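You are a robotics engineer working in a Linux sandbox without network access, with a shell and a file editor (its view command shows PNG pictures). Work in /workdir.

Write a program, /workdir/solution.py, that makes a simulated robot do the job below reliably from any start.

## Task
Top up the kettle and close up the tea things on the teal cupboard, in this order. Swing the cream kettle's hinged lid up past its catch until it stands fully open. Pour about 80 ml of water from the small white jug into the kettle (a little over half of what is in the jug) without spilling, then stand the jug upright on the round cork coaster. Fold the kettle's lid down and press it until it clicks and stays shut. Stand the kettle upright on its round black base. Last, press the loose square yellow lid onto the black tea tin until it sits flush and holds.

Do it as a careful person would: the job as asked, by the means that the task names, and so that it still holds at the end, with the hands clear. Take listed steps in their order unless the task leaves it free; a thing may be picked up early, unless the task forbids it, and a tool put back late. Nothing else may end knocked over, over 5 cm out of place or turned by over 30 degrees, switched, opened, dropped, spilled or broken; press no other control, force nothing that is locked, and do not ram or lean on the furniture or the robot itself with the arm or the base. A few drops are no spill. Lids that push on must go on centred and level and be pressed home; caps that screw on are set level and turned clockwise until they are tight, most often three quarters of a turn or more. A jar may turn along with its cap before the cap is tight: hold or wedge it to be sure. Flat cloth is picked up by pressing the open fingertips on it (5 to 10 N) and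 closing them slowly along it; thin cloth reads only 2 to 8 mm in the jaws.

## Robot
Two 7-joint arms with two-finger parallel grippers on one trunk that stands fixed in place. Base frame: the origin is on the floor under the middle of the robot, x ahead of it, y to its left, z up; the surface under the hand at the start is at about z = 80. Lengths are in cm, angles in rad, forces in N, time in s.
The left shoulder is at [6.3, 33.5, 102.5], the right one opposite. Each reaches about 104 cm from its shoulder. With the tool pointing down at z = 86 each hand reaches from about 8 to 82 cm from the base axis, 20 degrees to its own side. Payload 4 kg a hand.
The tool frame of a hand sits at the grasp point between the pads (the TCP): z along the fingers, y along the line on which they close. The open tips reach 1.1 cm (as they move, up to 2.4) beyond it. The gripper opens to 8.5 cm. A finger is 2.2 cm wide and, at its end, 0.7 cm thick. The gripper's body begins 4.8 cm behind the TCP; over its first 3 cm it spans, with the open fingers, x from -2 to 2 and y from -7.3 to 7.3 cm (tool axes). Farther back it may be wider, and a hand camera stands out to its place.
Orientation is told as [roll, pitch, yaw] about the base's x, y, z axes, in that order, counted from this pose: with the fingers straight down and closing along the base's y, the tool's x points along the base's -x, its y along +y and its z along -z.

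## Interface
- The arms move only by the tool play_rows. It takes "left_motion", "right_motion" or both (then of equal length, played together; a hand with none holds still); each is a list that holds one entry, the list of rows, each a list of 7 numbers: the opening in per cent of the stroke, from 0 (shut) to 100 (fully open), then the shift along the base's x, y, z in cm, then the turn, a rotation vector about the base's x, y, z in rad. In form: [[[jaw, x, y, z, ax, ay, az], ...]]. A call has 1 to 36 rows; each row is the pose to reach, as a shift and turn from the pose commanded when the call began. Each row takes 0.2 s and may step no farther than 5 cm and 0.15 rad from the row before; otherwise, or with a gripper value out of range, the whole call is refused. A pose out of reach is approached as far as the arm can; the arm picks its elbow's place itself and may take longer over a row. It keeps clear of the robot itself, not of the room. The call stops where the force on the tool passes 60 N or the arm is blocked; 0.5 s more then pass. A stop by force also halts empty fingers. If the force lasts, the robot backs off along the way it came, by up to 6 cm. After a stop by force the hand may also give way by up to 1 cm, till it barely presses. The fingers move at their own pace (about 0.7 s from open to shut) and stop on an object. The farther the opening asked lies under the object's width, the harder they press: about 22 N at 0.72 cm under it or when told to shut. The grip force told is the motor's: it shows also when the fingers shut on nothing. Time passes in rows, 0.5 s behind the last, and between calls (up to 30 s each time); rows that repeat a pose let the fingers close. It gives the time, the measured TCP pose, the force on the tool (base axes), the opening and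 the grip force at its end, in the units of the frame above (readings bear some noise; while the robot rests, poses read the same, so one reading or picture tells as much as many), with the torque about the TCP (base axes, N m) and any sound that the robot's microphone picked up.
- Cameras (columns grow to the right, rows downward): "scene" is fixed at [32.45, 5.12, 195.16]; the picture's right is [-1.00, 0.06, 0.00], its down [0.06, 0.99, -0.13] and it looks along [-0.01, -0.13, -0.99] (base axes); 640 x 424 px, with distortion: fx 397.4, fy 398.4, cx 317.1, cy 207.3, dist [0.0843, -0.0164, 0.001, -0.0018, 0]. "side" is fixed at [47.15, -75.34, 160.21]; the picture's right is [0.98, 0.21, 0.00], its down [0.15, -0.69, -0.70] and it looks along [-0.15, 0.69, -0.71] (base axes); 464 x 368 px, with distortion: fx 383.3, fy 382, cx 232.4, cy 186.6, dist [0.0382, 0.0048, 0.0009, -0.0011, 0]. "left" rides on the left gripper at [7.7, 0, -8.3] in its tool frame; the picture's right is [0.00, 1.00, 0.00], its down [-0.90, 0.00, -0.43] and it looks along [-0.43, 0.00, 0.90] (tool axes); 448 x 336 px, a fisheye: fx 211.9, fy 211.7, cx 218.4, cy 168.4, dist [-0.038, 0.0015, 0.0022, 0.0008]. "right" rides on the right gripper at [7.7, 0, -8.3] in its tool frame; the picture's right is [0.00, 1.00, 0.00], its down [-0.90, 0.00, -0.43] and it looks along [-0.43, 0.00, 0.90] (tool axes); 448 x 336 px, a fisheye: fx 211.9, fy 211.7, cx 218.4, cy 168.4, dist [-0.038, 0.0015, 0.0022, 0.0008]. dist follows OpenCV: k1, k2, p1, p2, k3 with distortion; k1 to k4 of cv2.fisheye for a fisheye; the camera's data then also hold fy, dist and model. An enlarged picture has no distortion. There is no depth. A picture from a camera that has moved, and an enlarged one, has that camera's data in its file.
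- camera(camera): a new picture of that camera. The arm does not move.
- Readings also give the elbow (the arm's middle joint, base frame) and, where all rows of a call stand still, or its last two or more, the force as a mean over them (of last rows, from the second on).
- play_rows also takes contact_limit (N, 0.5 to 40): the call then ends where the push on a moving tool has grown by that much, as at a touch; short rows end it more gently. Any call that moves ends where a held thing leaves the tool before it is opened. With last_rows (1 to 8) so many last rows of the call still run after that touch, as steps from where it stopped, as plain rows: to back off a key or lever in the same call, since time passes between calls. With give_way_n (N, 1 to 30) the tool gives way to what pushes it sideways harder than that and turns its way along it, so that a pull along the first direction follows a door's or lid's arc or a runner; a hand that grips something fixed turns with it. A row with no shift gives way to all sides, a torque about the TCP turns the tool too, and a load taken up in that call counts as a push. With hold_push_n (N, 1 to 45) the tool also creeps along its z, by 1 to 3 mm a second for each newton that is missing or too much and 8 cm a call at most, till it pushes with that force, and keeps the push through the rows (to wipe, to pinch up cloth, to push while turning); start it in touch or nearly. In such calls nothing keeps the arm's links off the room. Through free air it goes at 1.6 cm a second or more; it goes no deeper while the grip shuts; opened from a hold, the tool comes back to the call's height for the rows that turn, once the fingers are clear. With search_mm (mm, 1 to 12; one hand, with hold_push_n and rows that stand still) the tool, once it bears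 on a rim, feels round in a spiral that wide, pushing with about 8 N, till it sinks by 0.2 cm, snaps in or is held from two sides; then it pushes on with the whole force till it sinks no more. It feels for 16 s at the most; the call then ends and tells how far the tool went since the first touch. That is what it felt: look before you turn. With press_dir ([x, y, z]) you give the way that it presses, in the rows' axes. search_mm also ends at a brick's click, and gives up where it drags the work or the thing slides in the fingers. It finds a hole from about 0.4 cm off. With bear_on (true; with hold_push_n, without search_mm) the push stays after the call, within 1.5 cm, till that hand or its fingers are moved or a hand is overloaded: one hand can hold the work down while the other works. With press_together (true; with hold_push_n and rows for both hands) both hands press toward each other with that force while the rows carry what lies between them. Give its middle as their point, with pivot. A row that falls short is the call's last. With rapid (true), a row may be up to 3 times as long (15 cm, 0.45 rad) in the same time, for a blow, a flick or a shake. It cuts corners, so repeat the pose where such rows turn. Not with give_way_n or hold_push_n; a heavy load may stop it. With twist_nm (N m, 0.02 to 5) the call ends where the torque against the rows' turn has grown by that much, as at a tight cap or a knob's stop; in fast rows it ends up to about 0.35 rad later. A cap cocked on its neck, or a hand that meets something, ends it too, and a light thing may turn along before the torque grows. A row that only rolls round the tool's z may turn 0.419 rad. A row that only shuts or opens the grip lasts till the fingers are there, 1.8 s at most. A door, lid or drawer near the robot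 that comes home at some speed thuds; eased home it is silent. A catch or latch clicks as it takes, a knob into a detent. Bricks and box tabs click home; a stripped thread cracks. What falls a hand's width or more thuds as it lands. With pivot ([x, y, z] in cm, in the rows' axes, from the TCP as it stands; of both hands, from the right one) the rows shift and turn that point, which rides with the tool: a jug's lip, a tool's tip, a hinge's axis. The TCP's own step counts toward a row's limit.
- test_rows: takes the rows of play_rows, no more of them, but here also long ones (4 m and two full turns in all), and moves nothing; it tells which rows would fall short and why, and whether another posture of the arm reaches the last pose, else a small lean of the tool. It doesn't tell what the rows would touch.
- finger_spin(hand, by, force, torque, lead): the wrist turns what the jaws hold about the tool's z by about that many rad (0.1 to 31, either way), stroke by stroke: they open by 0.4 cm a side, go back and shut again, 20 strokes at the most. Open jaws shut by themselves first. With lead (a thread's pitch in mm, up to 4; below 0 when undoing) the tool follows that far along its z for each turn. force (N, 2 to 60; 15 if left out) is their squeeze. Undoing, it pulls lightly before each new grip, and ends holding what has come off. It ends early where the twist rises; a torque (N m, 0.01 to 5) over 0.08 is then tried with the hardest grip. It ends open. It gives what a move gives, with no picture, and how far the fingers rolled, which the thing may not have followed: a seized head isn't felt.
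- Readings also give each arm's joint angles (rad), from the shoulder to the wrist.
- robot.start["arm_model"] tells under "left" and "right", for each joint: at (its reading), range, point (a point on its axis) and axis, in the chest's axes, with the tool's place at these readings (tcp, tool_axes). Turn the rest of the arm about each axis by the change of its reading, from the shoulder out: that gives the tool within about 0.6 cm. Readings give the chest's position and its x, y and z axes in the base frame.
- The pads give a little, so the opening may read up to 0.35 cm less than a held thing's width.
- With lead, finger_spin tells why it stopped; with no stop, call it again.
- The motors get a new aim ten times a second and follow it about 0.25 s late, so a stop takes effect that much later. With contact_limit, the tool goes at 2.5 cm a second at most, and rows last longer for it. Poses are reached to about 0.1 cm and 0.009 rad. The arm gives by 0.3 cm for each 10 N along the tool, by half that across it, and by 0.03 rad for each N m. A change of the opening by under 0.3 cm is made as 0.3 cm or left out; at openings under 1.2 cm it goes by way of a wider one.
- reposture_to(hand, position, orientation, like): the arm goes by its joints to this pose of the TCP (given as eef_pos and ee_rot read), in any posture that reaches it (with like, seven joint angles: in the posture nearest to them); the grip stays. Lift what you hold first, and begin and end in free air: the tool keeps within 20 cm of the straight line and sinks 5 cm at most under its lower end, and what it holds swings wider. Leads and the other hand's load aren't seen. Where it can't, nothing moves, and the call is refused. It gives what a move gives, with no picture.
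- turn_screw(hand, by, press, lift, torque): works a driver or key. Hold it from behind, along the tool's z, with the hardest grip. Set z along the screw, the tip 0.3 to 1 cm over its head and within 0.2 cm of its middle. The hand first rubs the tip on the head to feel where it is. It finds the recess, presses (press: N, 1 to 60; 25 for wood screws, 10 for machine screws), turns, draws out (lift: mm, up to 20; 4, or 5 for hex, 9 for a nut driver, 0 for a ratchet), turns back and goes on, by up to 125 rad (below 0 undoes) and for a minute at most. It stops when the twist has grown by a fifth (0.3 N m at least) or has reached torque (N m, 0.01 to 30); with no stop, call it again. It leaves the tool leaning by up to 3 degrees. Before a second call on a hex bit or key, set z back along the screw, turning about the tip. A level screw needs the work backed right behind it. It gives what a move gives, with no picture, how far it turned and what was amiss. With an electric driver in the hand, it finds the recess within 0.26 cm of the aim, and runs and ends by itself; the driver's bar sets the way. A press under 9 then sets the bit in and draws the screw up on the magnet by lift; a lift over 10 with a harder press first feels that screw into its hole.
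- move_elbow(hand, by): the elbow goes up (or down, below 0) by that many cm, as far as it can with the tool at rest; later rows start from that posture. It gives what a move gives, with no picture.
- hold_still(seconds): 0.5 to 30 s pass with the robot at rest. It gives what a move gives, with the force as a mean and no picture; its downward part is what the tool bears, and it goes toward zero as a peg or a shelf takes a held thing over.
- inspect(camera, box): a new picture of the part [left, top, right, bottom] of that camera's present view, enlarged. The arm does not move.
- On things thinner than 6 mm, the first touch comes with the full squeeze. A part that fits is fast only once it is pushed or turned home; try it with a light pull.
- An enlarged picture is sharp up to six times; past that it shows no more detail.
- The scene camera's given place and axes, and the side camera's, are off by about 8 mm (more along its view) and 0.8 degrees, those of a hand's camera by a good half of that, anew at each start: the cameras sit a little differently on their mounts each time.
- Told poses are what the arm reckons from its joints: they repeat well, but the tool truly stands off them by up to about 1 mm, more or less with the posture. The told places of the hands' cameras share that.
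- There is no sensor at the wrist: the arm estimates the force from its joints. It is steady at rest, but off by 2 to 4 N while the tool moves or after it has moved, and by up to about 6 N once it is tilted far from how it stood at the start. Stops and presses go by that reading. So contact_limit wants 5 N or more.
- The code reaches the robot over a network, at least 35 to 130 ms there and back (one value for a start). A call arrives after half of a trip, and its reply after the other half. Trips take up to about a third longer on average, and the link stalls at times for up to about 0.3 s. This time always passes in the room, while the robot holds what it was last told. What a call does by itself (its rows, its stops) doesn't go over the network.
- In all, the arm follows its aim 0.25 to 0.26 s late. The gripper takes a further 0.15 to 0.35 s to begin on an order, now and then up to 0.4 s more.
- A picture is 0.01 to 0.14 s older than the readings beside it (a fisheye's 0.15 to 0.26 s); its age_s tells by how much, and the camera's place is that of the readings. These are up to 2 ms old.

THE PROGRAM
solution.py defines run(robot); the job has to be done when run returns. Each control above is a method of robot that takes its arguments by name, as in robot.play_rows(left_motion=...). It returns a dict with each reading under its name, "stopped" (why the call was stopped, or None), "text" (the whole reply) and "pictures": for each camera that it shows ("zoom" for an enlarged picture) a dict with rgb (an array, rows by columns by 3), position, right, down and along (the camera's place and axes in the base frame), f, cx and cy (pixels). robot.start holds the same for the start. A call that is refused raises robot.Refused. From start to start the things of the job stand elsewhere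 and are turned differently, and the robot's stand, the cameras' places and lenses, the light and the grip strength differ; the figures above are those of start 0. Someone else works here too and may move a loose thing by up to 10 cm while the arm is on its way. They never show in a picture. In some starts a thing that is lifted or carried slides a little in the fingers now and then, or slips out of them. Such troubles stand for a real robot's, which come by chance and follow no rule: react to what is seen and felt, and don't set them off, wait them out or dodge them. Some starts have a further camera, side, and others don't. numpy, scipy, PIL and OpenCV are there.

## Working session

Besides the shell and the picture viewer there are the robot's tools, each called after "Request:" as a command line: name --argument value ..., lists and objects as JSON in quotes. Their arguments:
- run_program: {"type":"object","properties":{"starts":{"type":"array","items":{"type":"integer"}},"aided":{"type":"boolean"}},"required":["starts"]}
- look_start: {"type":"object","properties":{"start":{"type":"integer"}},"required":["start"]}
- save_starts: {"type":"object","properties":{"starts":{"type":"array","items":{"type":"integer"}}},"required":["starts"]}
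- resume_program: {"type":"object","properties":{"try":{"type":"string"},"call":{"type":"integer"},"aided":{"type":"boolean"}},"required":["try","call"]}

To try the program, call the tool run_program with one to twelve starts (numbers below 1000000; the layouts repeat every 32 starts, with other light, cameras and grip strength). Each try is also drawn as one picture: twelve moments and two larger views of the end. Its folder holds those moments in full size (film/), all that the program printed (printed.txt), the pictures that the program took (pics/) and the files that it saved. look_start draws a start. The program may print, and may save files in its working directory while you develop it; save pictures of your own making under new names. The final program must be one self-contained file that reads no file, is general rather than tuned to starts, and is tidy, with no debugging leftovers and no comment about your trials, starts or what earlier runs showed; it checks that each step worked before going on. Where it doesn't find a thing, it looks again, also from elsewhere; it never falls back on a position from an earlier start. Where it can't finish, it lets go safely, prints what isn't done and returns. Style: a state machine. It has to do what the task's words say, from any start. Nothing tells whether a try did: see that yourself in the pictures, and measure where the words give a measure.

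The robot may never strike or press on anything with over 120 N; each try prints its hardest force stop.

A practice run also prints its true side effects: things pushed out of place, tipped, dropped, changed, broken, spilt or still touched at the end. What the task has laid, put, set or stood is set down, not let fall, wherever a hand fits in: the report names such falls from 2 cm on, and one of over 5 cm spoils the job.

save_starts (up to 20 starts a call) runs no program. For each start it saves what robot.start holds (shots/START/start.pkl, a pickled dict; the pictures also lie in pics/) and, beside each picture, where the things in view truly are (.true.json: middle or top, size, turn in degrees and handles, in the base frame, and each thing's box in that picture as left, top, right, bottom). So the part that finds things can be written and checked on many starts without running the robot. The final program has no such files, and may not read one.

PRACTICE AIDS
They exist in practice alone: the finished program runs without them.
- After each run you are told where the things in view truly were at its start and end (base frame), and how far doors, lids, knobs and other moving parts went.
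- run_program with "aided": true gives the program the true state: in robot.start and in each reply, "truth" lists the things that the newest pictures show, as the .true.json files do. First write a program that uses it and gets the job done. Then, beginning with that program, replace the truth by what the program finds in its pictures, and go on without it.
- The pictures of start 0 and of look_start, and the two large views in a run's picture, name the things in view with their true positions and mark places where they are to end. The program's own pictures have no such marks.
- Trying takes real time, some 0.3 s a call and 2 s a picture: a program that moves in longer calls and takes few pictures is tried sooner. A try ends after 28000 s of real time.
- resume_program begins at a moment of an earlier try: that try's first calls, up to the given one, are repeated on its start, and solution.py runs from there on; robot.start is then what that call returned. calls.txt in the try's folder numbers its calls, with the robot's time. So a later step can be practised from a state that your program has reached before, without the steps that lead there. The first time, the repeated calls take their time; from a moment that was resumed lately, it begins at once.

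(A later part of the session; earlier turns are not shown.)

Request:
run_program --starts '[128,129,130,132,133,134]' --aided true

```text
start 128: the program ran to its end; ended at 762 s after 323 calls; force stops 0; side effects: none; picture: runs/040_start128/film.png
truly, at the start (base frame, cm): kettle lid middle [37.8, -13.0, 99.9], turned to -0.0 degrees (shut 0.0, open 82.0); milk jug middle [55.1, 3.4, 85.0], turned -177.0 degrees; kettle middle [35.0, -12.8, 89.8], turned 177.0 degrees; coaster middle [36.9, 12.5, 80.3], turned 20.0 degrees; electric kettle base top [56.1, -36.7, 81.7], turned -62.0 degrees; tea tin middle [62.0, 19.3, 85.6], turned 75.0 degrees; kettle switch middle [33.1, -3.0, 82.2], turned to -0.0 degrees (shut 0.0, open 14.0); lid middle [46.0, 27.0, 80.9], turned 0.0 degrees
truly, at the end (base frame, cm): kettle lid middle [56.1, -36.4, 101.5], turned to -0.0 degrees (shut 0.0, open 82.0); milk jug middle [38.8, 12.4, 85.6], turned -6.0 degrees; kettle middle [55.8, -33.6, 91.4], turned 97.0 degrees; coaster middle [36.9, 12.5, 80.3], turned 19.0 degrees; electric kettle base top [56.1, -36.7, 81.7], turned -62.0 degrees; tea tin middle [62.1, 19.3, 85.6], turned 75.0 degrees; kettle plug middle [66.8, -46.0, 98.0], turned -90.0 degrees; teaspoon middle [35.0, 37.0, 80.7], turned 10.0 degrees; dial middle [57.0, 38.0, 84.8], turned to 0.0 degrees (shut 0.0, open 355.0); kettle cord middle [62.3, -50.2, 86.3]; kitchen timer middle [57.0, 38.0, 81.7], turned -90.0 degrees; kettle base middle [56.1, -36.7, 81.1], turned -152.0 degrees; teapot middle [39.6, 75.0, 91.9], turned 0.0 degrees; lid middle [62.1, 19.3, 90.7], turned -104.0 degrees; kettle switch middle [65.1, -30.1, 83.8], turned to 0.0 degrees (shut 0.0, open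 14.0)
truly, parts that move: kettle lid turns from 0 (shut) to 82 (open) degrees: -0 at the start, -0 to 82 on the way, -0 at the end; kettle switch turns from 0 (shut) to 14 (open) degrees: -0 at the start, -0 to -0 on the way, 0 at the end; dial turns from 0 (shut) to 355 (open) degrees: 0 at the start, 0 to 0 on the way, 0 at the end; left tea cupboard door turns from 0 (shut) to 108 (open) degrees: 0 at the start, 0 to 0 on the way, 0 at the end
arrange: the jug has slid in the fingers
pour: the kettle is no longer where it was
move_kettle: the kettle is no longer where it was
move_kettle: the kettle is no longer where it was

start 129: the program ran to its end; ended at 776 s after 331 calls; force stops 0; side effects: none; picture: runs/040_start129/film.png
truly, at the start (base frame, cm): kettle lid middle [45.4, -16.8, 99.9], turned to -0.0 degrees (shut 0.0, open 82.0); milk jug middle [40.7, 4.1, 85.0], turned 12.0 degrees; kettle middle [45.5, -14.0, 89.8], turned 90.0 degrees; coaster middle [32.2, 20.0, 80.3], turned 61.0 degrees; electric kettle base top [40.8, -38.5, 81.7], turned -67.0 degrees; tea tin middle [60.9, 14.4, 85.6], turned -126.0 degrees
truly, at the end (base frame, cm): kettle lid middle [41.0, -38.9, 101.5], turned to -0.0 degrees (shut 0.0, open 82.0); milk jug middle [33.8, 18.7, 85.6], turned -51.0 degrees; kettle middle [40.5, -41.7, 91.4], turned -100.0 degrees; coaster middle [32.2, 20.0, 80.3], turned 61.0 degrees; electric kettle base top [40.8, -38.5, 81.7], turned -67.0 degrees; tea tin middle [61.0, 14.3, 85.6], turned -126.0 degrees; kettle switch middle [30.6, -42.4, 83.8], turned to 0.0 degrees (shut 0.0, open 14.0); kettle plug middle [66.8, -46.0, 98.0], turned -90.0 degrees; kettle cord middle [55.7, -48.2,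 86.3]; kettle base middle [40.8, -38.5, 81.1], turned -157.0 degrees; teaspoon middle [35.0, 37.0, 80.7], turned 10.0 degrees; dial middle [57.0, 38.0, 84.8], turned to 0.0 degrees (shut 0.0, open 355.0); kitchen timer middle [57.0, 38.0, 81.7], turned -90.0 degrees; teapot middle [39.6, 75.0, 91.9], turned 0.0 degrees; lid middle [61.0, 14.3, 90.7], turned -36.0 degrees
truly, parts that move: kettle lid turns from 0 (shut) to 82 (open) degrees: -0 at the start, -0 to 82 on the way, -0 at the end; dial turns from 0 (shut) to 355 (open) degrees: 0 at the start, 0 to 0 on the way, 0 at the end; kettle switch turns from 0 (shut) to 14 (open) degrees: -0 at the start, -0 to -0 on the way, 0 at the end; left tea cupboard door turns from 0 (shut) to 108 (open) degrees: 0 at the start, 0 to 0 on the way, 0 at the end
pour: the kettle is no longer where it was
close_lid: the kettle is no longer where it was
move_kettle: the kettle is no longer where it was
move_kettle: the kettle is no longer where it was
set_lid: the lid is no longer where it was
set_lid: the lid is no longer where it was

start 130: the program ran to its end; ended at 751 s after 334 calls; force stops 0; side effects: none; picture: runs/040_start130/film.png
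truly, at the start (base frame, cm): kettle lid middle [56.5, -12.5, 99.9], turned to -0.0 degrees (shut 0.0, open 82.0); milk jug middle [32.0, 1.9, 85.0], turned -91.0 degrees; kettle middle [53.7, -12.4, 89.8], turned 178.0 degrees; coaster middle [33.2, 25.4, 80.3], turned -39.0 degrees; electric kettle base top [57.4, -42.9, 81.7], turned -2.0 degrees; tea tin middle [52.8, 5.6, 85.6], turned -106.0 degrees; lid middle [46.0, 27.0, 80.9], turned 0.0 degrees
truly, at the end (base frame, cm): kettle lid middle [57.5, -43.4, 101.5], turned to -0.0 degrees (shut 0.0, open 82.0); milk jug middle [31.9, 26.3, 85.6], turned 153.0 degrees; kettle middle [56.3, -46.0, 91.4], turned -113.0 degrees; coaster middle [33.2, 25.4, 80.3], turned -39.0 degrees; electric kettle base top [57.4, -42.9, 81.7], turned -2.0 degrees; tea tin middle [52.8, 5.6, 85.6], turned -106.0 degrees; kettle switch middle [46.5, -44.4, 83.8], turned to 0.0 degrees (shut 0.0, open 14.0); kettle plug middle [66.8, -46.0, 98.0], turned -90.0 degrees; teaspoon middle [35.0, 37.0, 80.7], turned 10.0 degrees; dial middle [57.0, 38.0, 84.8], turned to 0.0 degrees (shut 0.0, open 355.0); kitchen timer middle [57.0, 38.0, 81.7], turned -90.0 degrees; kettle base middle [57.4, -42.9, 81.1], turned -92.0 degrees; teapot middle [39.6, 75.0, 91.9], turned 0.0 degrees; kettle cord middle [66.9, -48.5, 84.5]
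truly, parts that move: kettle lid turns from 0 (shut) to 82 (open) degrees: -0 at the start, -0 to 82 on the way, -0 at the end; dial turns from 0 (shut) to 355 (open) degrees: 0 at the start, 0 to 0 on the way, 0 at the end; kettle switch turns from 0 (shut) to 14 (open) degrees: -0 at the start, -0 to -0 on the way, 0 at the end; left tea cupboard door turns from 0 (shut) to 108 (open) degrees: 0 at the start, 0 to 0 on the way, 0 at the end
arrange: the jug is no longer where it was
arrange: the jug is no longer where it was
arrange: the kettle is no longer where it was
open_lid: the kettle is no longer where it was
move_kettle: the kettle is no longer where it was
set_lid: the tin is no longer where it was

start 132: the program ran to its end; ended at 997 s after 453 calls; force stops 0; side effects: none; picture: runs/040_start132/film.png
truly, at the start (base frame, cm): kettle lid middle [52.8, -15.2, 99.9], turned to -0.0 degrees (shut 0.0, open 82.0); milk jug middle [32.6, 1.5, 85.0], turned 3.0 degrees; kettle middle [55.6, -15.3, 89.8], turned -2.0 degrees; coaster middle [32.2, 15.9, 80.3], turned -90.0 degrees; electric kettle base top [53.0, -37.7, 81.7], turned -100.0 degrees; tea tin middle [59.4, 16.9, 85.6], turned 144.0 degrees; lid middle [46.0, 22.0, 80.9], turned 0.0 degrees; teaspoon middle [35.0, 32.0, 80.7], turned 10.0 degrees
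truly, at the end (base frame, cm): kettle lid middle [53.1, -38.4, 101.5], turned to -0.0 degrees (shut 0.0, open 82.0); milk jug middle [31.4, 17.3, 85.6], turned 133.0 degrees; kettle middle [52.1, -41.0, 91.4], turned -109.0 degrees; coaster middle [32.2, 15.9, 80.3], turned -90.0 degrees; electric kettle base top [53.0, -37.7, 81.7], turned -100.0 degrees; tea tin middle [59.4, 16.9, 85.6], turned 144.0 degrees; kettle switch middle [42.2, -40.2, 83.8], turned to 0.0 degrees (shut 0.0, open 14.0); kettle plug middle [66.8, -51.0, 98.0], turned -90.0 degrees; teaspoon middle [35.0, 32.0, 80.7], turned 10.0 degrees; teapot middle [39.6, 70.0, 91.9], turned 0.0 degrees; dial middle [57.0, 33.0, 84.8], turned to 0.0 degrees (shut 0.0, open 355.0); kettle cord middle [58.7, -51.5, 85.2]; kettle base middle [53.0, -37.7, 81.1], turned 170.0 degrees; kitchen timer middle [57.0, 33.0, 81.7], turned -90.0 degrees; lid middle [59.4, 16.9, 90.7], turned -36.0 degrees
truly, parts that move: kettle lid turns from 0 (shut) to 82 (open) degrees: -0 at the start, -0 to 82 on the way, -0 at the end; dial turns from 0 (shut) to 355 (open) degrees: 0 at the start, 0 to 0 on the way, 0 at the end; kettle switch turns from 0 (shut) to 14 (open) degrees: -0 at the start, -0 to -0 on the way, 0 at the end; left tea cupboard door turns from 0 (shut) to 108 (open) degrees: 0 at the start, 0 to 0 on the way, 0 at the end
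open_lid: the kettle is no longer where it was
move_kettle: the kettle is no longer where it was
check_kettle: the kettle is no longer where it was
move_kettle: the kettle is no longer where it was
check_kettle: the base is no longer where it was
set_lid: the lid is no longer where it was
set_lid: the tin is no longer where it was
set_lid: the tin is no longer where it was
set_lid: the lid has slid in the fingers

start 133: the program ran to its end; ended at 538 s after 237 calls; force stops 0; side effects: none; picture: runs/040_start133/film.png
truly, at the start (base frame, cm): kettle lid middle [53.4, -9.7, 99.9], turned to -0.0 degrees (shut 0.0, open 82.0); milk jug middle [29.9, 2.3, 85.0], turned -100.0 degrees; kettle middle [50.6, -9.6, 89.8], turned 180.0 degrees; coaster middle [33.2, 24.5, 80.3], turned 106.0 degrees; electric kettle base top [35.8, -39.0, 81.7], turned 22.0 degrees; tea tin middle [61.3, 9.1, 85.6], turned -19.0 degrees; kettle switch middle [48.2, 0.1, 82.2], turned to -0.0 degrees (shut 0.0, open 14.0); lid middle [46.0, 27.0, 80.9], turned 0.0 degrees
truly, at the end (base frame, cm): kettle lid middle [36.0, -39.3, 101.5], turned to -0.0 degrees (shut 0.0, open 82.0); milk jug middle [31.9, 25.7, 85.6], turned 141.0 degrees; kettle middle [35.9, -42.1, 91.4], turned -90.0 degrees; coaster middle [33.2, 24.5, 80.3], turned 106.0 degrees; electric kettle base top [35.8, -39.0, 81.7], turned 22.0 degrees; tea tin middle [61.4, 9.0, 85.6], turned -19.0 degrees; kettle plug middle [66.8, -46.0, 98.0], turned -90.0 degrees; kettle cord middle [55.6, -40.6, 86.7]; kettle switch middle [26.2, -44.4, 83.8], turned to 0.0 degrees (shut 0.0, open 14.0); kettle base middle [35.8, -39.0, 81.1], turned -68.0 degrees; teaspoon middle [35.0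, 37.0, 80.7], turned 10.0 degrees; dial middle [57.0, 38.0, 84.8], turned to 0.0 degrees (shut 0.0, open 355.0); kitchen timer middle [57.0, 38.0, 81.7], turned -90.0 degrees; teapot middle [39.6, 75.0, 91.9], turned 0.0 degrees
truly, parts that move: kettle lid turns from 0 (shut) to 82 (open) degrees: -0 at the start, -0 to 82 on the way, -0 at the end; kettle switch turns from 0 (shut) to 14 (open) degrees: -0 at the start, -0 to -0 on the way, 0 at the end; dial turns from 0 (shut) to 355 (open) degrees: 0 at the start, 0 to 0 on the way, 0 at the end; left tea cupboard door turns from 0 (shut) to 108 (open) degrees: 0 at the start, 0 to 0 on the way, 0 at the end
open_lid: the coaster is no longer where it was
set_lid: the tin is no longer where it was

start 134: the program ran to its end; ended at 742 s after 312 calls; force stops 0; side effects: none; picture: runs/040_start134/film.png
truly, at the start (base frame, cm): kettle lid middle [41.5, -9.5, 99.9], turned to -0.0 degrees (shut 0.0, open 82.0); milk jug middle [32.4, 6.7, 85.0], turned -3.0 degrees; kettle middle [38.7, -9.1, 89.8], turned 172.0 degrees; coaster middle [32.1, 19.9, 80.3], turned 39.0 degrees; electric kettle base top [43.5, -32.5, 81.7], turned -4.0 degrees; tea tin middle [48.8, 14.3, 85.6], turned 16.0 degrees; kettle switch middle [37.7, 0.8, 82.2], turned to -0.0 degrees (shut 0.0, open 14.0); lid middle [46.0, 27.0, 80.9], turned 0.0 degrees
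truly, at the end (base frame, cm): kettle lid middle [43.5, -32.8, 101.5], turned to -0.0 degrees (shut 0.0, open 82.0); milk jug middle [30.4, 20.5, 85.6], turned 159.0 degrees; kettle middle [42.5, -35.4, 91.4], turned -110.0 degrees; coaster middle [32.1, 19.9, 80.3], turned 38.0 degrees; electric kettle base top [43.5, -32.5, 81.7], turned -4.0 degrees; tea tin middle [48.8, 14.3, 85.6], turned 16.0 degrees; kettle switch middle [32.6, -34.4, 83.8], turned to 0.0 degrees (shut 0.0, open 14.0); kettle plug middle [66.8, -46.0, 98.0], turned -90.0 degrees; teaspoon middle [35.0, 37.0, 80.7], turned 10.0 degrees; dial middle [57.0, 38.0, 84.8], turned to 0.0 degrees (shut 0.0, open 355.0); kettle base middle [43.5, -32.5, 81.1], turned -94.0 degrees; lid middle [48.8, 14.3, 90.7], turned 16.0 degrees; kettle cord middle [60.6, -41.4, 84.5]; kitchen timer middle [57.0, 38.0, 81.7], turned -90.0 degrees; teapot middle [39.6, 75.0, 91.9], turned 0.0 degrees
truly, parts that move: kettle lid turns from 0 (shut) to 82 (open) degrees: -0 at the start, -0 to 82 on the way, -0 at the end; kettle switch turns from 0 (shut) to 14 (open) degrees: -0 at the start, -0 to -0 on the way, 0 at the end; dial turns from 0 (shut) to 355 (open) degrees: 0 at the start, 0 to 0 on the way, 0 at the end; left tea cupboard door turns from 0 (shut) to 108 (open) degrees: 0 at the start, 0 to 0 on the way, 0 at the end
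arrange: found no way to set the jug down
check_jug: the coaster is no longer where it was
check_jug: the jug is no longer where it was
set_lid: the lid is no longer where it was
```

```bash
cd /workdir; cat build.sh; cat dev/sum.sh; ls runs | tail -8; dev/sum.sh 040 | cut -c1-220
```

```text
#!/bin/bash
# build.sh [dev files...] : concatenates the sources, then any development add-ons
cd /workdir; cat src/[a-z]_*.py "$@" > solution.py; python -m py_compile solution.py && wc -l solution.py
#!/bin/bash
# sum.sh NNN : the notable lines of a batch
for d in /workdir/runs/$1_*; do echo "== $(basename $d): $(grep -oE '^[a-z_]+ call' $d/log.txt | cut -d' ' -f1 | tr '\n' ' ')| water $(grep -E '^   water' $d/log.txt | awk '{printf $2" "}')| lid looks $(grep -c held_lid $d/log.txt)"; grep -E '!!|TROUBLE|thud|left the tool' $d/log.txt | cut -c1-150; grep -v "^$" $d/printed.txt | tail -4 | cut -c1-200; done
039_start121
039_start99
040_start128
040_start129
040_start130
040_start132
040_start133
040_start134
== 040_start128: survey arrange recover survey arrange arrange open_lid take_jug pour recover survey arrange take_jug pour set_jug check_jug close_lid move_kettle recover survey check_kettle move_kettle recover survey ch
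   012 l held_jug (58.6 5.6 80.5 y90 t6) moved 1.6/6 gap 6.21 s0.82/51 err [ 0.07 -0.19  0.57] y-0 true tilt 1 !!
  TROUBLE the jug has slid in the fingers
   029 r correction_kettle (45.2 -8.7 80.0 y156 t0) s0.12/72 err [7.48 5.51 0.  ] y-21 true tilt 0 !!
  TROUBLE the kettle is no longer where it was
   047 r correction_kettle (47.0 -10.5 80.0 y173 t0) s0.03/115 err [8.74 2.74 0.  ] y-4 true tilt 0 !!
  TROUBLE the kettle is no longer where it was
   055 r correction_kettle (35.1 -21.0 80.0 y169 t0) s0.03/112 err [-3.18 -7.5   0.  ] y-8 true tilt 0 !!
  TROUBLE the kettle is no longer where it was
   070 l study_lid (46.1 26.3 80.0 y90 t0) s0.55/90 err [ 0.07 -0.73  0.  ] y0 true tilt 0 !!
arrange: the jug has slid in the fingers
pour: the kettle is no longer where it was
move_kettle: the kettle is no longer where it was
move_kettle: the kettle is no longer where it was
== 040_start129: survey arrange arrange open_lid take_jug pour recover survey arrange take_jug pour set_jug check_jug close_lid recover survey close_lid move_kettle recover survey check_kettle move_kettle recover survey 
   018 l correction_kettle (52.5 -6.1 80.0 y-108 t0) s0.13/59 err [5.15 5.64 0.  ] y-18 true tilt 0 !!
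  TROUBLE the kettle is no longer where it was
   035 r study_kettle (43.9 -8.5 80.0 y-72 t0) s0.13/129 err [-1.5   3.06  0.  ] y18 true tilt 0 !!
  TROUBLE the kettle is no longer where it was
   042 r correction_kettle (46.4 -13.9 80.0 y-91 t0) s0.23/85 err [ 0.06 -2.47 -0.  ] y-1 true tilt 0 !!
  TROUBLE the kettle is no longer where it was
  TROUBLE the kettle is no longer where it was
   065 l study_lid (43.9 18.2 80.0 y81 t0) s0.00/79 err [-2.07 -8.76  0.  ] y-9 true tilt 0 !!
  TROUBLE the lid is no longer where it was
   072 l correction_lid (48.2 35.6 80.0 y96 t0) s0.01/84 err [2.17 8.58 0.  ] y6 true tilt 0 !!
  TROUBLE the lid is no longer where it was
move_kettle: the kettle is no longer where it was
move_kettle: the kettle is no longer where it was
set_lid: the lid is no longer where it was
set_lid: the lid is no longer where it was
== 040_start130: survey arrange recover survey arrange recover survey arrange recover survey arrange arrange arrange open_lid recover survey arrange take_jug pour set_jug check_jug close_lid move_kettle recover survey ch
   008 r study_jug (34.7 -1.5 80.0 y-127 t0) s0.24/103 err [ 1.66 -4.79  0.  ] y-36 true tilt 0 !!
  TROUBLE the jug is no longer where it was
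   014 l study_jug (32.5 -2.4 80.0 y-73 t0) s0.09/88 err [ 1.02 -6.    0.  ] y18 true tilt 0 !!
  TROUBLE the jug is no longer where it was
   020 l study_kettle (52.2 -12.0 80.0 y-179 t0) s0.06/107 err [-4.55  0.31  0.  ] y3 true tilt 0 !!
  TROUBLE the kettle is no longer where it was
   036 r study_kettle (48.8 -16.2 80.0 y-117 t0) s0.10/120 err [-5.04 -3.78  0.  ] y-26 true tilt 0 !!
  TROUBLE the kettle is no longer where it was
   055 r correction_kettle (47.2 -6.7 80.0 y-92 t0) s0.05/106 err [-5.4  5.2  0. ] y-1 true tilt 0 !!
  TROUBLE the kettle is no longer where it was
   074 r correction_tin (57.5 12.1 80.0 y74 t0) s0.11/27 err [4.69 6.46 0.03] y-0 true tilt 0 !!
  TROUBLE the tin is no longer where it was
arrange: the kettle is no longer where it was
open_lid: the kettle is no longer where it was
move_kettle: the kettle is no longer where it was
set_lid: the tin is no longer where it was
== 040_start132: survey arrange arrange open_lid recover survey arrange take_jug pour set_jug check_jug close_lid move_kettle recover survey check_kettle recover survey check_kettle move_kettle recover survey check_kettl
   016 r study_kettle (50.8 -13.1 80.0 y-16 t0) s0.15/137 err [-2.14  1.36  0.  ] y-13 true tilt 0 !!
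  TROUBLE the kettle is no longer where it was
   035 r correction_kettle (44.8 -13.0 80.0 y17 t0) s0.01/85 err [-7.98  3.26  0.  ] y20 true tilt 0 !!
  TROUBLE the kettle is no longer where it was
   040 r study_kettle (50.8 -8.2 80.0 y35 t0) s0.08/100 err [-2.34  9.05  0.  ] y38 true tilt 0 !!
  TROUBLE the kettle is no longer where it was
   048 r correction_kettle (48.6 -11.5 80.0 y-6 t0) s0.03/66 err [-3.99  3.58  0.  ] y-3 true tilt 0 !!
  TROUBLE the kettle is no longer where it was
  TROUBLE the base is no longer where it was
   069 l study_lid (45.9 18.4 80.0 y82 t0) s0.18/94 err [-0.09 -3.57  0.  ] y-8 true tilt 0 !!
  TROUBLE the lid is no longer where it was
   075 l study_tin (58.0 16.4 80.0 y34 t0) s0.20/64 err [-1.42 -0.51  0.03] y-20 true tilt 0 !!
  TROUBLE the tin is no longer where it was
   084 r correction_tin (56.7 10.0 80.0 y143 t0) s0.00/0 err [-2.7  -6.93  0.03] y-1 true tilt 0 !!
  TROUBLE the tin is no longer where it was
  TROUBLE the lid has slid in the fingers
set_lid: the lid is no longer where it was
set_lid: the tin is no longer where it was
set_lid: the tin is no longer where it was
set_lid: the lid has slid in the fingers
== 040_start133: survey arrange arrange arrange open_lid recover survey arrange take_jug pour set_jug check_jug close_lid move_kettle check_kettle set_lid recover survey set_lid press_lid review | water 138 58 | lid look
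   020 r study_coaster (35.5 19.1 80.0 y15 t0) s0.06/48 err [ 2.26 -5.4   0.  ] y0 true tilt 0 !!
  TROUBLE the coaster is no longer where it was
   047 l study_tin (55.2 6.2 80.0 y-14 t0) s0.09/64 err [-6.07 -2.95  0.03] y5 true tilt 0 !!
  TROUBLE the tin is no longer where it was
open_lid: the coaster is no longer where it was
set_lid: the tin is no longer where it was
== 040_start134: survey arrange arrange recover survey arrange arrange open_lid take_jug pour set_jug check_jug recover survey check_jug recover survey check_jug set_jug check_jug close_lid move_kettle check_kettle set_l
  TROUBLE found no way to set the jug down
   036 l study_jug (32.1 12.5 80.6 y147 t0) s0.42/90 err [-0.   -0.28  0.2 ] y4 true tilt 8 !!
   037 l confirm_coaster (33.6 11.1 80.0 y-15 t0) s0.00/28 err [ 1.53 -8.85  0.  ] y0 true tilt 0 !!
  TROUBLE the coaster is no longer where it was
   042 l study_jug (34.2 5.5 80.0 y158 t0) s0.23/93 err [ 1.97 -7.6  -0.4 ] y15 true tilt 8 !!
  TROUBLE the jug is no longer where it was
   047 l study_jug (32.0 12.2 80.0 y147 t0) s0.41/97 err [-0.15 -0.64 -0.4 ] y4 true tilt 8 !!
   049 r correction_jug (31.9 12.2 80.0 y142 t0) s0.57/82 err [-0.08 -0.49 -0.4 ] y-1 true tilt 8 !!
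  TROUBLE the lid is no longer where it was
   081 l study_lid (48.7 14.2 89.8 y105 t4) s0.89/72 err [-0.06 -0.16  0.04] y-1 true tilt 0 !!
arrange: found no way to set the jug down
check_jug: the coaster is no longer where it was
check_jug: the jug is no longer where it was
set_lid: the lid is no longer where it was
```

```bash
cd /workdir; cat src/h_job.py
```

```text
# ----------------------------------------------------------------------------- the job

POUR_ML, LEAST_ML, SHARE_POURED = 80.0, 64.0, 0.56
OUTLOOKS, LID_PLAY = (10, 24, -2, 17, 31), 0.14
# What the fingers read when they have shut on each part.
KNOB_WIDTHS, HANDLE_WIDTHS, LID_WIDTHS = (1.9, 2.8), (1.9, 2.8), (7.8, 8.35)
NECK_WIDTHS, BELLY_WIDTHS = (5.6, 6.7), (6.4, 7.6)
# How far the fingers open to let go of each thing, and how far they draw back.
RELEASES = {"kettle": (HANDLE_OPENING, 6), "jug": (8.2, STAND_OFF), "lid": (8.5, 6)}


class Job:
    """The states of the job. Each does its step, checks it and gives the name of the state that follows."""

    def __init__(self, robot):
        chest = np.array(robot.start["chest position"])
        self.world = World()
        self.planner = Planner(self.world, {hand: Arm(robot.start["arm_model"][hand], chest) for hand in SIDES})
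        self.controls = Controls(robot, self.planner)
        self.choices = Choices(self.world, self.planner)
        self.eyes = Eyes(self.world, self.planner, self.controls)
        self.hand = self.held = self.hold = self.first_hold = self.taken_from = None
        self.resume_at, self.visits = "arrange", Counter()
        self.first_fill, self.short_pours, self.near_misses = None, 0, 0

    # ------------------------------------------------------------------------- shared moves

    def plan(self, routes, what):
        """The best route of a search that the robot can follow."""
        return self.planner.insist(lambda: next(filter(self.controls.can_follow, routes()[:6]), None), what)

    def park(self):
        if self.hand:
            self.controls.park(self.hand)
        self.hand = None

    def study(self, name, slants=FROM_ABOVE):
        """Measure a thing closely, with the hand that is at work if it can get a view."""
        if self.hand:
            try:
                self.eyes.study(name, self.hand, slants)
                return
            except NoWay:
                self.park()
        self.hand = self.eyes.study(name, None, slants)

    def gauge(self, least, most):
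        """Measure the jug and give the ml in it, or None if no water line within those bounds shows from any slant."""
        for slants in (ASLANT, ((0.35, 0),), ((0.6, 0),)):
            self.study("jug", slants)
            fill = water_seen(self.eyes.last_view, self.world.poses["jug"], least, most)
            if fill:
                return fill
        return None

    def offset(self, name):
        """From the middle of a thing to that of its seat, on the level."""
        return (self.world.poses[SEATS[name][0]][:3, 3] - self.world.poses[name][:3, 3]) * (1, 1, 0)

    def track(self):
        if self.held:
            self.world.poses[self.held] = self.controls.pose(self.hand) @ inverse(self.hold)

    def correction(self, name):
        """Look at a thing from where the hand is and give the change that fits a plan to where it is seen."""
        self.track()
        expected = self.world.poses[name]
        self.eyes.confirm(name, self.hand)
        seen = self.world.poses[name]
        distance, angle = apart(expected, seen)
        if distance > 1.5 or angle > 0.2:
            raise Trouble(f"the {name} is no longer where it was")
        return seen @ inverse(expected)

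    def seize(self, name, route, opening, widths):
        """Reach for a thing along a route and shut the fingers on the expected width. Gives the rest of the route."""
        self.hand = route.hand
        self.controls.openings[self.hand] = opening
        self.controls.move(self.hand, route.way, BRISK, rest=1)
        poses = self.correction(name) @ np.array(route.poses)
        self.controls.move(self.hand, poses[:1], GENTLE)
        if self.controls.move(self.hand, poses[1:2], GENTLE, rest=1, contact_limit=9):
            raise Trouble(f"the hand met something on its way to the {name}")
        if not widths[0] < self.controls.grip(self.hand, 0) < widths[1]:
            raise Trouble(f"the fingers did not close on the {name} as they should")
        return poses[2:]

    def let_go(self, opening, distance):
        self.controls.grip(self.hand, opening)
        self.held = None
        self.controls.move(self.hand, [backed(self.controls.pose(self.hand), distance)], GENTLE, slack=4)

    def take(self, name, route, widths):
        """Pick a thing up and find out how it lies in the hand."""
        poses = self.seize(name, route, HANDLE_OPENING if name == "kettle" else 8.5, widths)
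        self.held, self.taken_from = name, self.world.poses[name]
        self.hold = self.first_hold = route.detail[1]
        self.controls.move(self.hand, poses, GENTLE, rest=3)
        self.check_hold()

    def check_hold(self):
        """See how the held thing lies in the fingers now."""
        self.track()
        self.hold = self.eyes.hold_on(self.held, self.hand)
        distance, angle = apart(self.hold, self.first_hold)
        if distance > 1.2 or (self.held == "lid" and angle > 0.35):
            raise Trouble(f"the {self.held} has slid in the fingers")

    def hang(self):
        return tilt_of(self.controls.pose(self.hand) @ inverse(self.hold))

    def carry(self, stands, onto=(), tight=0.2):
        """Carry the held thing to just above one of the stands. Gives that stand and the swivel for setting it down."""
        route = self.plan(
            lambda: self.choices.puts(self.held, self.hand, self.hold, stands, onto, self.hang(), tight=tight),
            f"set the {self.held} down")
        self.controls.move(self.hand, route.way, STEADY, rest=3)
        return route.detail

    def lower(self, stand, swivel=0.0):
        """Set the held thing down on the stand under it and let go."""
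        name, hand = self.held, self.hand
        if name == "kettle":
            rock = rocking(stand, self.hold @ turn(y=swivel), self.hold, self.hang())[::-1]
            self.controls.move(hand, [shift(z=0.8) @ rock[0]], GENTLE)
            self.controls.move(hand, rock[:-1], CREEP, rest=2)
            self.controls.move(hand, [shift(z=-0.2) @ rock[-1]], FEEL, contact_limit=9)
        else:
            self.controls.move(hand, [shift(z=-0.15) @ stand @ self.hold], CREEP, rest=1, contact_limit=9)
        self.world.poses[name] = stand
        if name == "jug" and tilt_of(self.hold) > 0.7:
            # The finger in the handle has to leave by the way that it came in.
            self.controls.grip(hand, JUG_WIDTH + 0.6)
            self.controls.move(hand, [stand @ self.first_hold], CREEP)
        self.let_go(*RELEASES[name])

    def put(self, stands, onto=()):
        """Carry the held thing to one of the stands, see that all is as expected and set it down."""
        stand, swivel = self.carry(stands, onto)
        for seat in onto:
            self.correction(seat)
        self.check_hold()
        self.lower(stand, swivel)

    def feel_for_neck(self, stand):
        """The place near a stand where the held lid sinks level over the tin's neck.

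        The lid is lifted from one place to the next, so as not to drag the tin.
        """
        for step in sorted(product(range(-2, 3), repeat=2), key=np.linalg.norm):
            place = stand @ shift(*LID_PLAY * np.array(step))
            self.controls.move(self.hand, [shift(z=1.7) @ place @ self.hold], GENTLE, rest=2)
            self.controls.move(self.hand, [shift(z=0.2) @ place @ self.hold], FEEL, contact_limit=6)
            self.check_hold()
            height = self.world.poses["lid"][2, 3] - stand[2, 3]
            if height < 0.6 and self.hang() < 0.07:
                return place
            self.controls.move(self.hand, [shift(z=2.2 - height) @ self.controls.pose(self.hand)], CREEP)
        raise Trouble("the yellow lid does not go down over the tin")

    def slide(self, route):
        """Slide the kettle by its handle."""
        self.controls.move(route.hand, self.seize("kettle", route, HANDLE_OPENING, HANDLE_WIDTHS), GENTLE, rest=2)
        self.world.poses["kettle"] = route.detail
        self.let_go(*RELEASES["kettle"])

    def swing(self, opening):
        """Swing the kettle's lid by its knob, and keep hold of it."""
        route = self.plan(lambda: self.choices.swings(opening, tight=0.3), "swing the kettle's lid")
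        poses = self.seize("kettle", route, KNOB_OPENING, KNOB_WIDTHS)
        self.world.kettle_open = True
        self.controls.move(self.hand, poses[:-1], GENTLE, rest=2)

    def press(self, point, force, names):
        """Press down on a point with the shut fingers."""
        route = self.plan(lambda: self.choices.either_hand(press_options(point), 0, touch=names, tight=0.2),
                          f"press on the {names[0]}")
        self.hand = route.hand
        self.controls.openings[self.hand] = 0
        self.controls.move(self.hand, route.way, BRISK)
        self.controls.move(self.hand, [shift(z=0.3) @ route.poses[1]], GENTLE, contact_limit=9)
        self.controls.wait(self.hand, 15, hold_push_n=force, press_dir=[0, 0, -1])
        self.controls.move(self.hand, [shift(z=2) @ route.poses[0]], GENTLE, slack=4)

    # ------------------------------------------------------------------------- states

    def survey(self):
        self.eyes.survey(OUTLOOKS[(self.visits["survey"] - 1) % len(OUTLOOKS)])
        self.visits["survey"] = 0
        return self.resume_at

    def recover(self):
        """After a trouble: set down what is held, let go and draw back."""
        if self.held and self.controls.gap(self.hand) > 1.0:
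            self.track()
            if np.linalg.norm((self.world.poses[self.held] - self.taken_from)[:2, 3]) > 1.5:
                self.controls.move(self.hand, [shift(z=3) @ self.controls.pose(self.hand)], CREEP, slack=4)
                stands = [(self.taken_from, 0)] + self.choices.free_stands(self.held, 7.0, 8)
                self.taken_from, _ = self.carry(stands, tight=-1)
            self.lower(self.taken_from)
        elif self.hand:
            self.let_go(min(8.5, self.controls.gap(self.hand) + 2.5), 7)
        self.park()
        self.visits["recover"] = 0
        return "survey"

    def arrange(self):
        """Turn or shift the kettle and the jug, if need be, to where the arms can work with them."""
        if not self.first_fill:
            self.first_fill = self.gauge(1.4 * POUR_ML, 2.1 * POUR_ML) or POUR_ML / SHARE_POURED
        else:
            self.study("jug")
        self.study("kettle")
        self.park()
        choices, efforts = self.choices, (1, 2, 3)[:2 * self.visits["arrange"] - 1]

        def swings():
            return choices.swings(True, tight=0.5) and choices.swings(False, tight=0.5)

        if swings():
            if self.planner.search(lambda: choices.pouring_take(tight=0.9 - 0.1 * len(efforts)), efforts):
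                return "take_jug" if self.world.kettle_open else "open_lid"
            pair = self.planner.search(lambda: choices.jug_move(tight=0.9), efforts)
            if pair:
                self.take("jug", pair[0], NECK_WIDTHS)
                self.put([(pair[1].detail[0], 0)])
                return "arrange"
        self.slide(self.planner.insist(lambda: choices.kettle_slide(lambda: swings() and (
            choices.pouring_take(tight=1.0) or choices.jug_move(tight=1.0))), "bring the kettle within reach"))
        return "arrange"

    def open_lid(self):
        self.swing(True)
        self.let_go(KNOB_OPENING, 5)
        self.study("kettle")
        if not self.world.kettle_open:
            raise Trouble("the kettle's lid does not stand open")
        self.controls.heard["click"] = 0
        self.study("coaster")
        self.park()
        return "take_jug"

    def take_jug(self):
        route = self.planner.insist(lambda: self.choices.pouring_take(tight=0.4), "take the jug")
        self.take("jug", route, BELLY_WIDTHS)
        return "pour"

    def pour(self):
        """Tip the jug just so far that it keeps what is to stay in it. If it shifts in the fingers, begin again."""
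        hand = self.hand
        route = self.plan(lambda: self.choices.pours(hand, self.hold, tight=0.3, tries=16), "pour from the jug")
        self.controls.move(hand, route.way, STEADY, rest=3)
        mouth, height = self.correction("kettle") @ route.detail[0], route.detail[1]
        self.check_hold()
        onset, gap = tilt_that_keeps(self.first_fill), self.controls.gap(hand)
        goal = tilt_that_keeps(self.first_fill - POUR_ML) + 0.04 * max(0, self.short_pours - 1)

        def tip(last, pace, rest):
            """Tip the jug, and tell whether the fingers are still as far apart as before."""
            tilts = np.linspace(self.hang(), last, 12)
            self.controls.move(hand, [pouring_jug(mouth, tilt, height) @ self.hold for tilt in tilts], pace, rest)
            return abs(self.controls.gap(hand) - gap) < 0.06

        try:
            steady = tip(onset - 0.1, GENTLE, 0) and tip(goal - 0.1, TRICKLE, 4) and tip(goal, TRICKLE, 20)
        finally:
            tip(0, GENTLE, 8)
        self.check_hold()
        return "set_jug" if steady else "pour"

    def set_jug(self):
        try:
            self.put(self.choices.seats("jug"), ["coaster"])
        except NoWay:
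            self.put([(self.taken_from, 0)] + self.choices.free_stands("jug", 7.0, 12))
        return "check_jug"

    def check_jug(self):
        """See that enough has been poured and that the jug stands well within the coaster."""
        fill = self.gauge(0, self.first_fill + 10)
        if np.linalg.norm(self.offset("jug")) > 4 or not self.eyes.confirm("coaster", self.hand):
            self.study("coaster")
        self.park()
        if self.world.kettle_open and fill and self.first_fill - fill < LEAST_ML:
            self.short_pours += 1
            return "arrange"
        if np.linalg.norm(self.offset("jug")) < 1.3:
            return "close_lid"
        stands = self.choices.seats("jug")
        take, _ = self.planner.insist(lambda: self.choices.transfers("jug", stands, ["coaster"], tight=0.3),
                                      "move the jug to the coaster")
        self.take("jug", take, NECK_WIDTHS)
        return "set_jug"

    def close_lid(self):
        if self.world.kettle_open:
            self.swing(False)
            self.controls.wait(self.hand, 10, hold_push_n=15, press_dir=[0, 0, -1])
            self.let_go(KNOB_OPENING, 5)
        elif not self.controls.heard["click"]:
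            self.press(apply(self.world.poses["kettle"], (KNOB[0], 0, KNOB_TOP)), 25, ["kettle"])
        self.study("kettle")
        if self.world.kettle_open or not self.controls.heard["click"]:
            raise Trouble("the kettle's lid has not clicked shut")
        return "check_kettle" if np.linalg.norm(self.offset("kettle")) < 3 else "move_kettle"

    def move_kettle(self):
        on_table = self.world.poses["kettle"][2, 3] < TABLE + 0.5
        if on_table:
            self.study("base")
        self.park()
        stands = self.choices.seats("kettle")

        def transfers():
            return self.choices.transfers("kettle", stands, ["base"], tight=0.3)

        def easy():
            return any(take.cost + put.cost < 6 + 3 * self.planner.effort for take, put in transfers())

        pair = self.planner.search(transfers)
        if on_table and (not pair or pair[0].cost + pair[1].cost > 5 + 5 * self.visits["move_kettle"]):
            self.slide(self.planner.insist(lambda: self.choices.kettle_slide(easy), "bring the kettle within reach"))
            self.study("kettle")
            return "move_kettle"
        if not pair:
            raise NoWay("found no way to lift the kettle")
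        self.take("kettle", pair[0], HANDLE_WIDTHS)
        self.put(stands, ["base"])
        return "check_kettle"

    def check_kettle(self):
        """See how the kettle stands. Its weight on a taut cord can pull the base aside; then it is set down anew."""
        self.study("kettle", ASLANT)
        if not self.eyes.confirm("base", self.hand) and np.linalg.norm(self.offset("kettle")) < 2:
            self.study("base", ASLANT)
        self.park()
        distance = np.linalg.norm(self.offset("kettle"))
        if distance > 0.9 + 0.6 * self.near_misses:
            self.near_misses += distance < 4
            return "move_kettle"
        return "review" if self.controls.heard["snap"] else "set_lid"

    def set_lid(self):
        """Put the yellow lid on the tin, which is measured by the hand that carries the lid."""
        self.study("lid")
        self.park()
        stands = self.choices.seats("lid")
        take, _ = self.planner.insist(lambda: self.choices.transfers("lid", stands, ["tin"], tight=0.2),
                                      "carry the yellow lid")
        if not self.world.bears("tin"):
            self.hand = take.hand
            self.study("tin")
            self.park()
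        self.take("lid", take, LID_WIDTHS)
        stand, _ = self.carry(self.choices.seats("lid"), ["tin"])
        stand = self.correction("tin") @ stand
        self.check_hold()
        self.lower(self.feel_for_neck(stand))
        self.eyes.confirm("lid", self.hand)
        self.park()
        return "press_lid"

    def press_lid(self):
        self.press(apply(self.world.poses["lid"], (0, 0, 1.8)), 35, ["lid", "tin"])
        self.study("lid", ASLANT)
        self.park()
        if not self.controls.heard["snap"]:
            raise Trouble("the yellow lid has not snapped home")
        return "review"

    def review(self):
        """See from the parked hands that the jug and the kettle still stand where they were put."""
        for name, remedy in (("jug", "check_jug"), ("kettle", "check_kettle")):
            self.eyes.confirm(name, "left" if self.world.poses[name][1, 3] > 0 else "right")
            if np.linalg.norm(self.offset(name)) > 2.5:
                return remedy
        return "done"


# The steps of the job, each with its states.
STEPS = {"opening the kettle and pouring the water": ("arrange", "open_lid", "take_jug", "pour"),
         "standing the jug on the coaster": ("set_jug", "check_jug"),
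         "shutting the kettle": ("close_lid",),
         "standing the kettle on its base": ("move_kettle", "check_kettle"),
         "pressing the lid onto the tin": ("set_lid", "press_lid"),
         "the last check": ("review",)}
# Where to go on after a trouble, if not in the same state.
RETRY = {"open_lid": "arrange", "take_jug": "arrange", "pour": "arrange", "set_jug": "check_jug",
         "move_kettle": "check_kettle", "press_lid": "set_lid"}
MOST_VISITS = 7


def run(robot):
    job, state = Job(robot), "survey"
    while state != "done" and job.visits[state] < MOST_VISITS:
        job.visits[state] += 1
        if state not in ("survey", "recover"):
            job.resume_at = RETRY.get(state, state)
        try:
            state = getattr(job, state)()
        except Trouble as trouble:
            print(f"{state}: {trouble}")
            state = "recover"
    if state != "done":
        with suppress(Trouble):
            job.recover()
        unfinished = dropwhile(lambda step: job.resume_at not in STEPS[step], STEPS)
        print("Not done: " + "; ".join(unfinished))
```

```bash
cd /workdir; cat dev/shove.py; ls runs/040_start132; cut -c1-190 runs/040_start132/log.txt | sed -n 1,400p | grep -nE 'SHOVE|call|TROUBLE|!!' | sed -n 20,70p
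```

```text
# development: falsifies the belief, as if a thing had been moved
SpyEyes=Eyes
class Eyes(SpyEyes):
    done=set(); rng=None
    def shove(s,name,key):
        if s.rng is None: s.rng=np.random.default_rng(int(1e3*s.world.poses['jug'][0,3]))
        if key in s.done or s.world.poses[name][2,3]>80.3 or s.world.bears(name): return
        s.done.add(key)
        if s.rng.random()>.42: return
        for _ in range(200):
            a,d=s.rng.uniform(0,6.3),s.rng.uniform(1.8,10); P=shift(d*np.cos(a),d*np.sin(a))@s.world.poses[name]@turn(z=s.rng.uniform(-.4,.4))
            C=np.array(s.world.cylinders(name)); c=apply(P,C[:,:3]*(1,1,0)); c[:,2]=80.3
            if s.world.room(c,C[:,2],{name:np.True_},np.True_).min()>1 and P[0,3]>s.world.wall-38 and abs(P[1,3])<45:
                s.world.poses[name]=P; log('  SHOVE',key,'%.1f'%d,pp(P)); return
    def study(s,name,*a):
        st=s.job.state; s.shove(name,('before',st,name)); h=super().study(name,*a); s.shove(name,('after',st,name)); return h
MOST_VISITS=12
calls.txt
film
film.png
log.txt
pic000_finger.pkl
pic001_finger.pkl
pic002_finger.pkl
pic003_finger.pkl
pic004_survey.pkl
pic005_survey.pkl
pic006_survey.pkl
pic007_survey.pkl
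pic008_study_jug.pkl
pic009_study_kettle.pkl
pic010_correction_jug.pkl
pic011_held_jug.pkl
pic012_held_jug.pkl
pic013_study_jug.pkl
pic014_study_kettle.pkl
pic015_correction_kettle.pkl
pic016_study_kettle.pkl
pic017_survey.pkl
pic018_survey.pkl
pic019_survey.pkl
pic020_survey.pkl
pic021_study_jug.pkl
pic022_study_kettle.pkl
pic023_correction_jug.pkl
pic024_held_jug.pkl
pic025_correction_kettle.pkl
pic026_held_jug.pkl
pic027_held_jug.pkl
pic028_correction_coaster.pkl
pic029_held_jug.pkl
pic030_study_jug.pkl
pic031_confirm_coaster.pkl
pic032_correction_kettle.pkl
pic033_study_kettle.pkl
pic034_study_base.pkl
pic035_correction_kettle.pkl
pic036_survey.pkl
pic037_survey.pkl
pic038_survey.pkl
pic039_survey.pkl
pic040_study_kettle.pkl
pic041_survey.pkl
pic042_survey.pkl
pic043_survey.pkl
pic044_survey.pkl
pic045_study_kettle.pkl
pic046_confirm_base.pkl
pic047_study_base.pkl
pic048_correction_kettle.pkl
pic049_survey.pkl
pic050_survey.pkl
pic051_survey.pkl
pic052_survey.pkl
pic053_study_kettle.pkl
pic054_confirm_base.pkl
pic055_study_base.pkl
pic056_correction_kettle.pkl
pic057_held_kettle.pkl
pic058_held_kettle.pkl
pic059_correction_base.pkl
pic060_held_kettle.pkl
pic061_study_kettle.pkl
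pic062_confirm_base.pkl
pic063_survey.pkl
pic064_survey.pkl
pic065_survey.pkl
pic066_survey.pkl
pic067_study_kettle.pkl
pic068_confirm_base.pkl
pic069_study_lid.pkl
pic070_survey.pkl
pic071_survey.pkl
pic072_survey.pkl
pic073_survey.pkl
pic074_study_lid.pkl
pic075_study_tin.pkl
pic076_survey.pkl
pic077_survey.pkl
pic078_survey.pkl
pic079_survey.pkl
pic080_study_lid.pkl
pic081_study_tin.pkl
pic082_correction_lid.pkl
pic083_held_lid.pkl
pic084_correction_tin.pkl
pic085_survey.pkl
pic086_survey.pkl
pic087_survey.pkl
pic088_survey.pkl
pic089_study_lid.pkl
pic090_study_tin.pkl
pic091_correction_lid.pkl
pic092_held_lid.pkl
pic093_correction_tin.pkl
pic094_held_lid.pkl
pic095_held_lid.pkl
pic096_held_lid.pkl
pic097_held_lid.pkl
pic098_held_lid.pkl
pic099_held_lid.pkl
pic100_held_lid.pkl
pic101_held_lid.pkl
pic102_held_lid.pkl
pic103_survey.pkl
pic104_survey.pkl
pic105_survey.pkl
pic106_survey.pkl
pic107_study_lid.pkl
pic108_study_tin.pkl
pic109_correction_lid.pkl
pic110_held_lid.pkl
pic111_correction_tin.pkl
pic112_held_lid.pkl
pic113_held_lid.pkl
pic114_held_lid.pkl
pic115_confirm_lid.pkl
pic116_study_lid.pkl
pic117_confirm_jug.pkl
pic118_confirm_kettle.pkl
pics
printed.txt
solution.py
state000.pkl
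state021.pkl
state042.pkl
state049.pkl
state061.pkl
state066.pkl
state080.pkl
state086.pkl
state094.pkl
state102.pkl
state110.pkl
state116.pkl
state129.pkl
state136.pkl
state140.pkl
state153.pkl
state155.pkl
state169.pkl
state174.pkl
state181.pkl
state186.pkl
state199.pkl
state204.pkl
state225.pkl
state228.pkl
state233.pkl
state246.pkl
state251.pkl
state253.pkl
state266.pkl
state272.pkl
state276.pkl
state289.pkl
state307.pkl
state314.pkl
state327.pkl
state377.pkl
state385.pkl
state398.pkl
state430.pkl
state439.pkl
45:recover call 136 t336
46:survey call 140 t345
47:check_kettle call 153 t364
48:  SHOVE ('before', 'check_kettle', 'kettle') 8.4 (51.6 -6.7 80.0 y13 t0)
49:   040 r study_kettle (50.8 -8.2 80.0 y35 t0) s0.08/100 err [-2.34  9.05  0.  ] y38 true tilt 0 !!
50:  TROUBLE the kettle is no longer where it was
51:recover call 155 t380
52:survey call 155 t380
53:check_kettle call 169 t402
55:  SHOVE ('after', 'check_kettle', 'kettle') 5.4 (48.6 -11.4 80.0 y-5 t0)
57:move_kettle call 174 t424
59:   048 r correction_kettle (48.6 -11.5 80.0 y-6 t0) s0.03/66 err [-3.99  3.58  0.  ] y-3 true tilt 0 !!
60:  TROUBLE the kettle is no longer where it was
61:recover call 181 t440
62:survey call 186 t454
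63:check_kettle call 199 t473
66:move_kettle call 204 t494
72:check_kettle call 225 t548
75:  TROUBLE the base is no longer where it was
76:recover call 228 t551
77:survey call 233 t562
78:check_kettle call 246 t581
81:set_lid call 251 t599
82:  SHOVE ('before', 'set_lid', 'lid') 7.2 (48.4 15.3 80.0 y79 t0)
83:   069 l study_lid (45.9 18.4 80.0 y82 t0) s0.18/94 err [-0.09 -3.57  0.  ] y-8 true tilt 0 !!
84:  TROUBLE the lid is no longer where it was
85:recover call 253 t603
86:survey call 253 t603
87:set_lid call 266 t624
89:  SHOVE ('after', 'set_lid', 'lid') 2.8 (46.3 24.7 80.0 y79 t0)
90:  SHOVE ('before', 'set_lid', 'tin') 4.7 (55.2 16.2 80.0 y36 t0)
91:   075 l study_tin (58.0 16.4 80.0 y34 t0) s0.20/64 err [-1.42 -0.51  0.03] y-20 true tilt 0 !!
92:  TROUBLE the tin is no longer where it was
93:recover call 272 t648
94:survey call 276 t656
95:set_lid call 289 t675
98:  SHOVE ('after', 'set_lid', 'tin') 7.4 (56.7 10.0 80.0 y143 t0)
101:   084 r correction_tin (56.7 10.0 80.0 y143 t0) s0.00/0 err [-2.7  -6.93  0.03] y-1 true tilt 0 !!
102:  TROUBLE the tin is no longer where it was
103:recover call 307 t723
104:survey call 314 t743
105:set_lid call 327 t762
127:  TROUBLE the lid has slid in the fingers
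128:recover call 377 t860
130:survey call 385 t882
131:set_lid call 398 t901
141:press_lid call 430 t975
144:review call 439 t997
```

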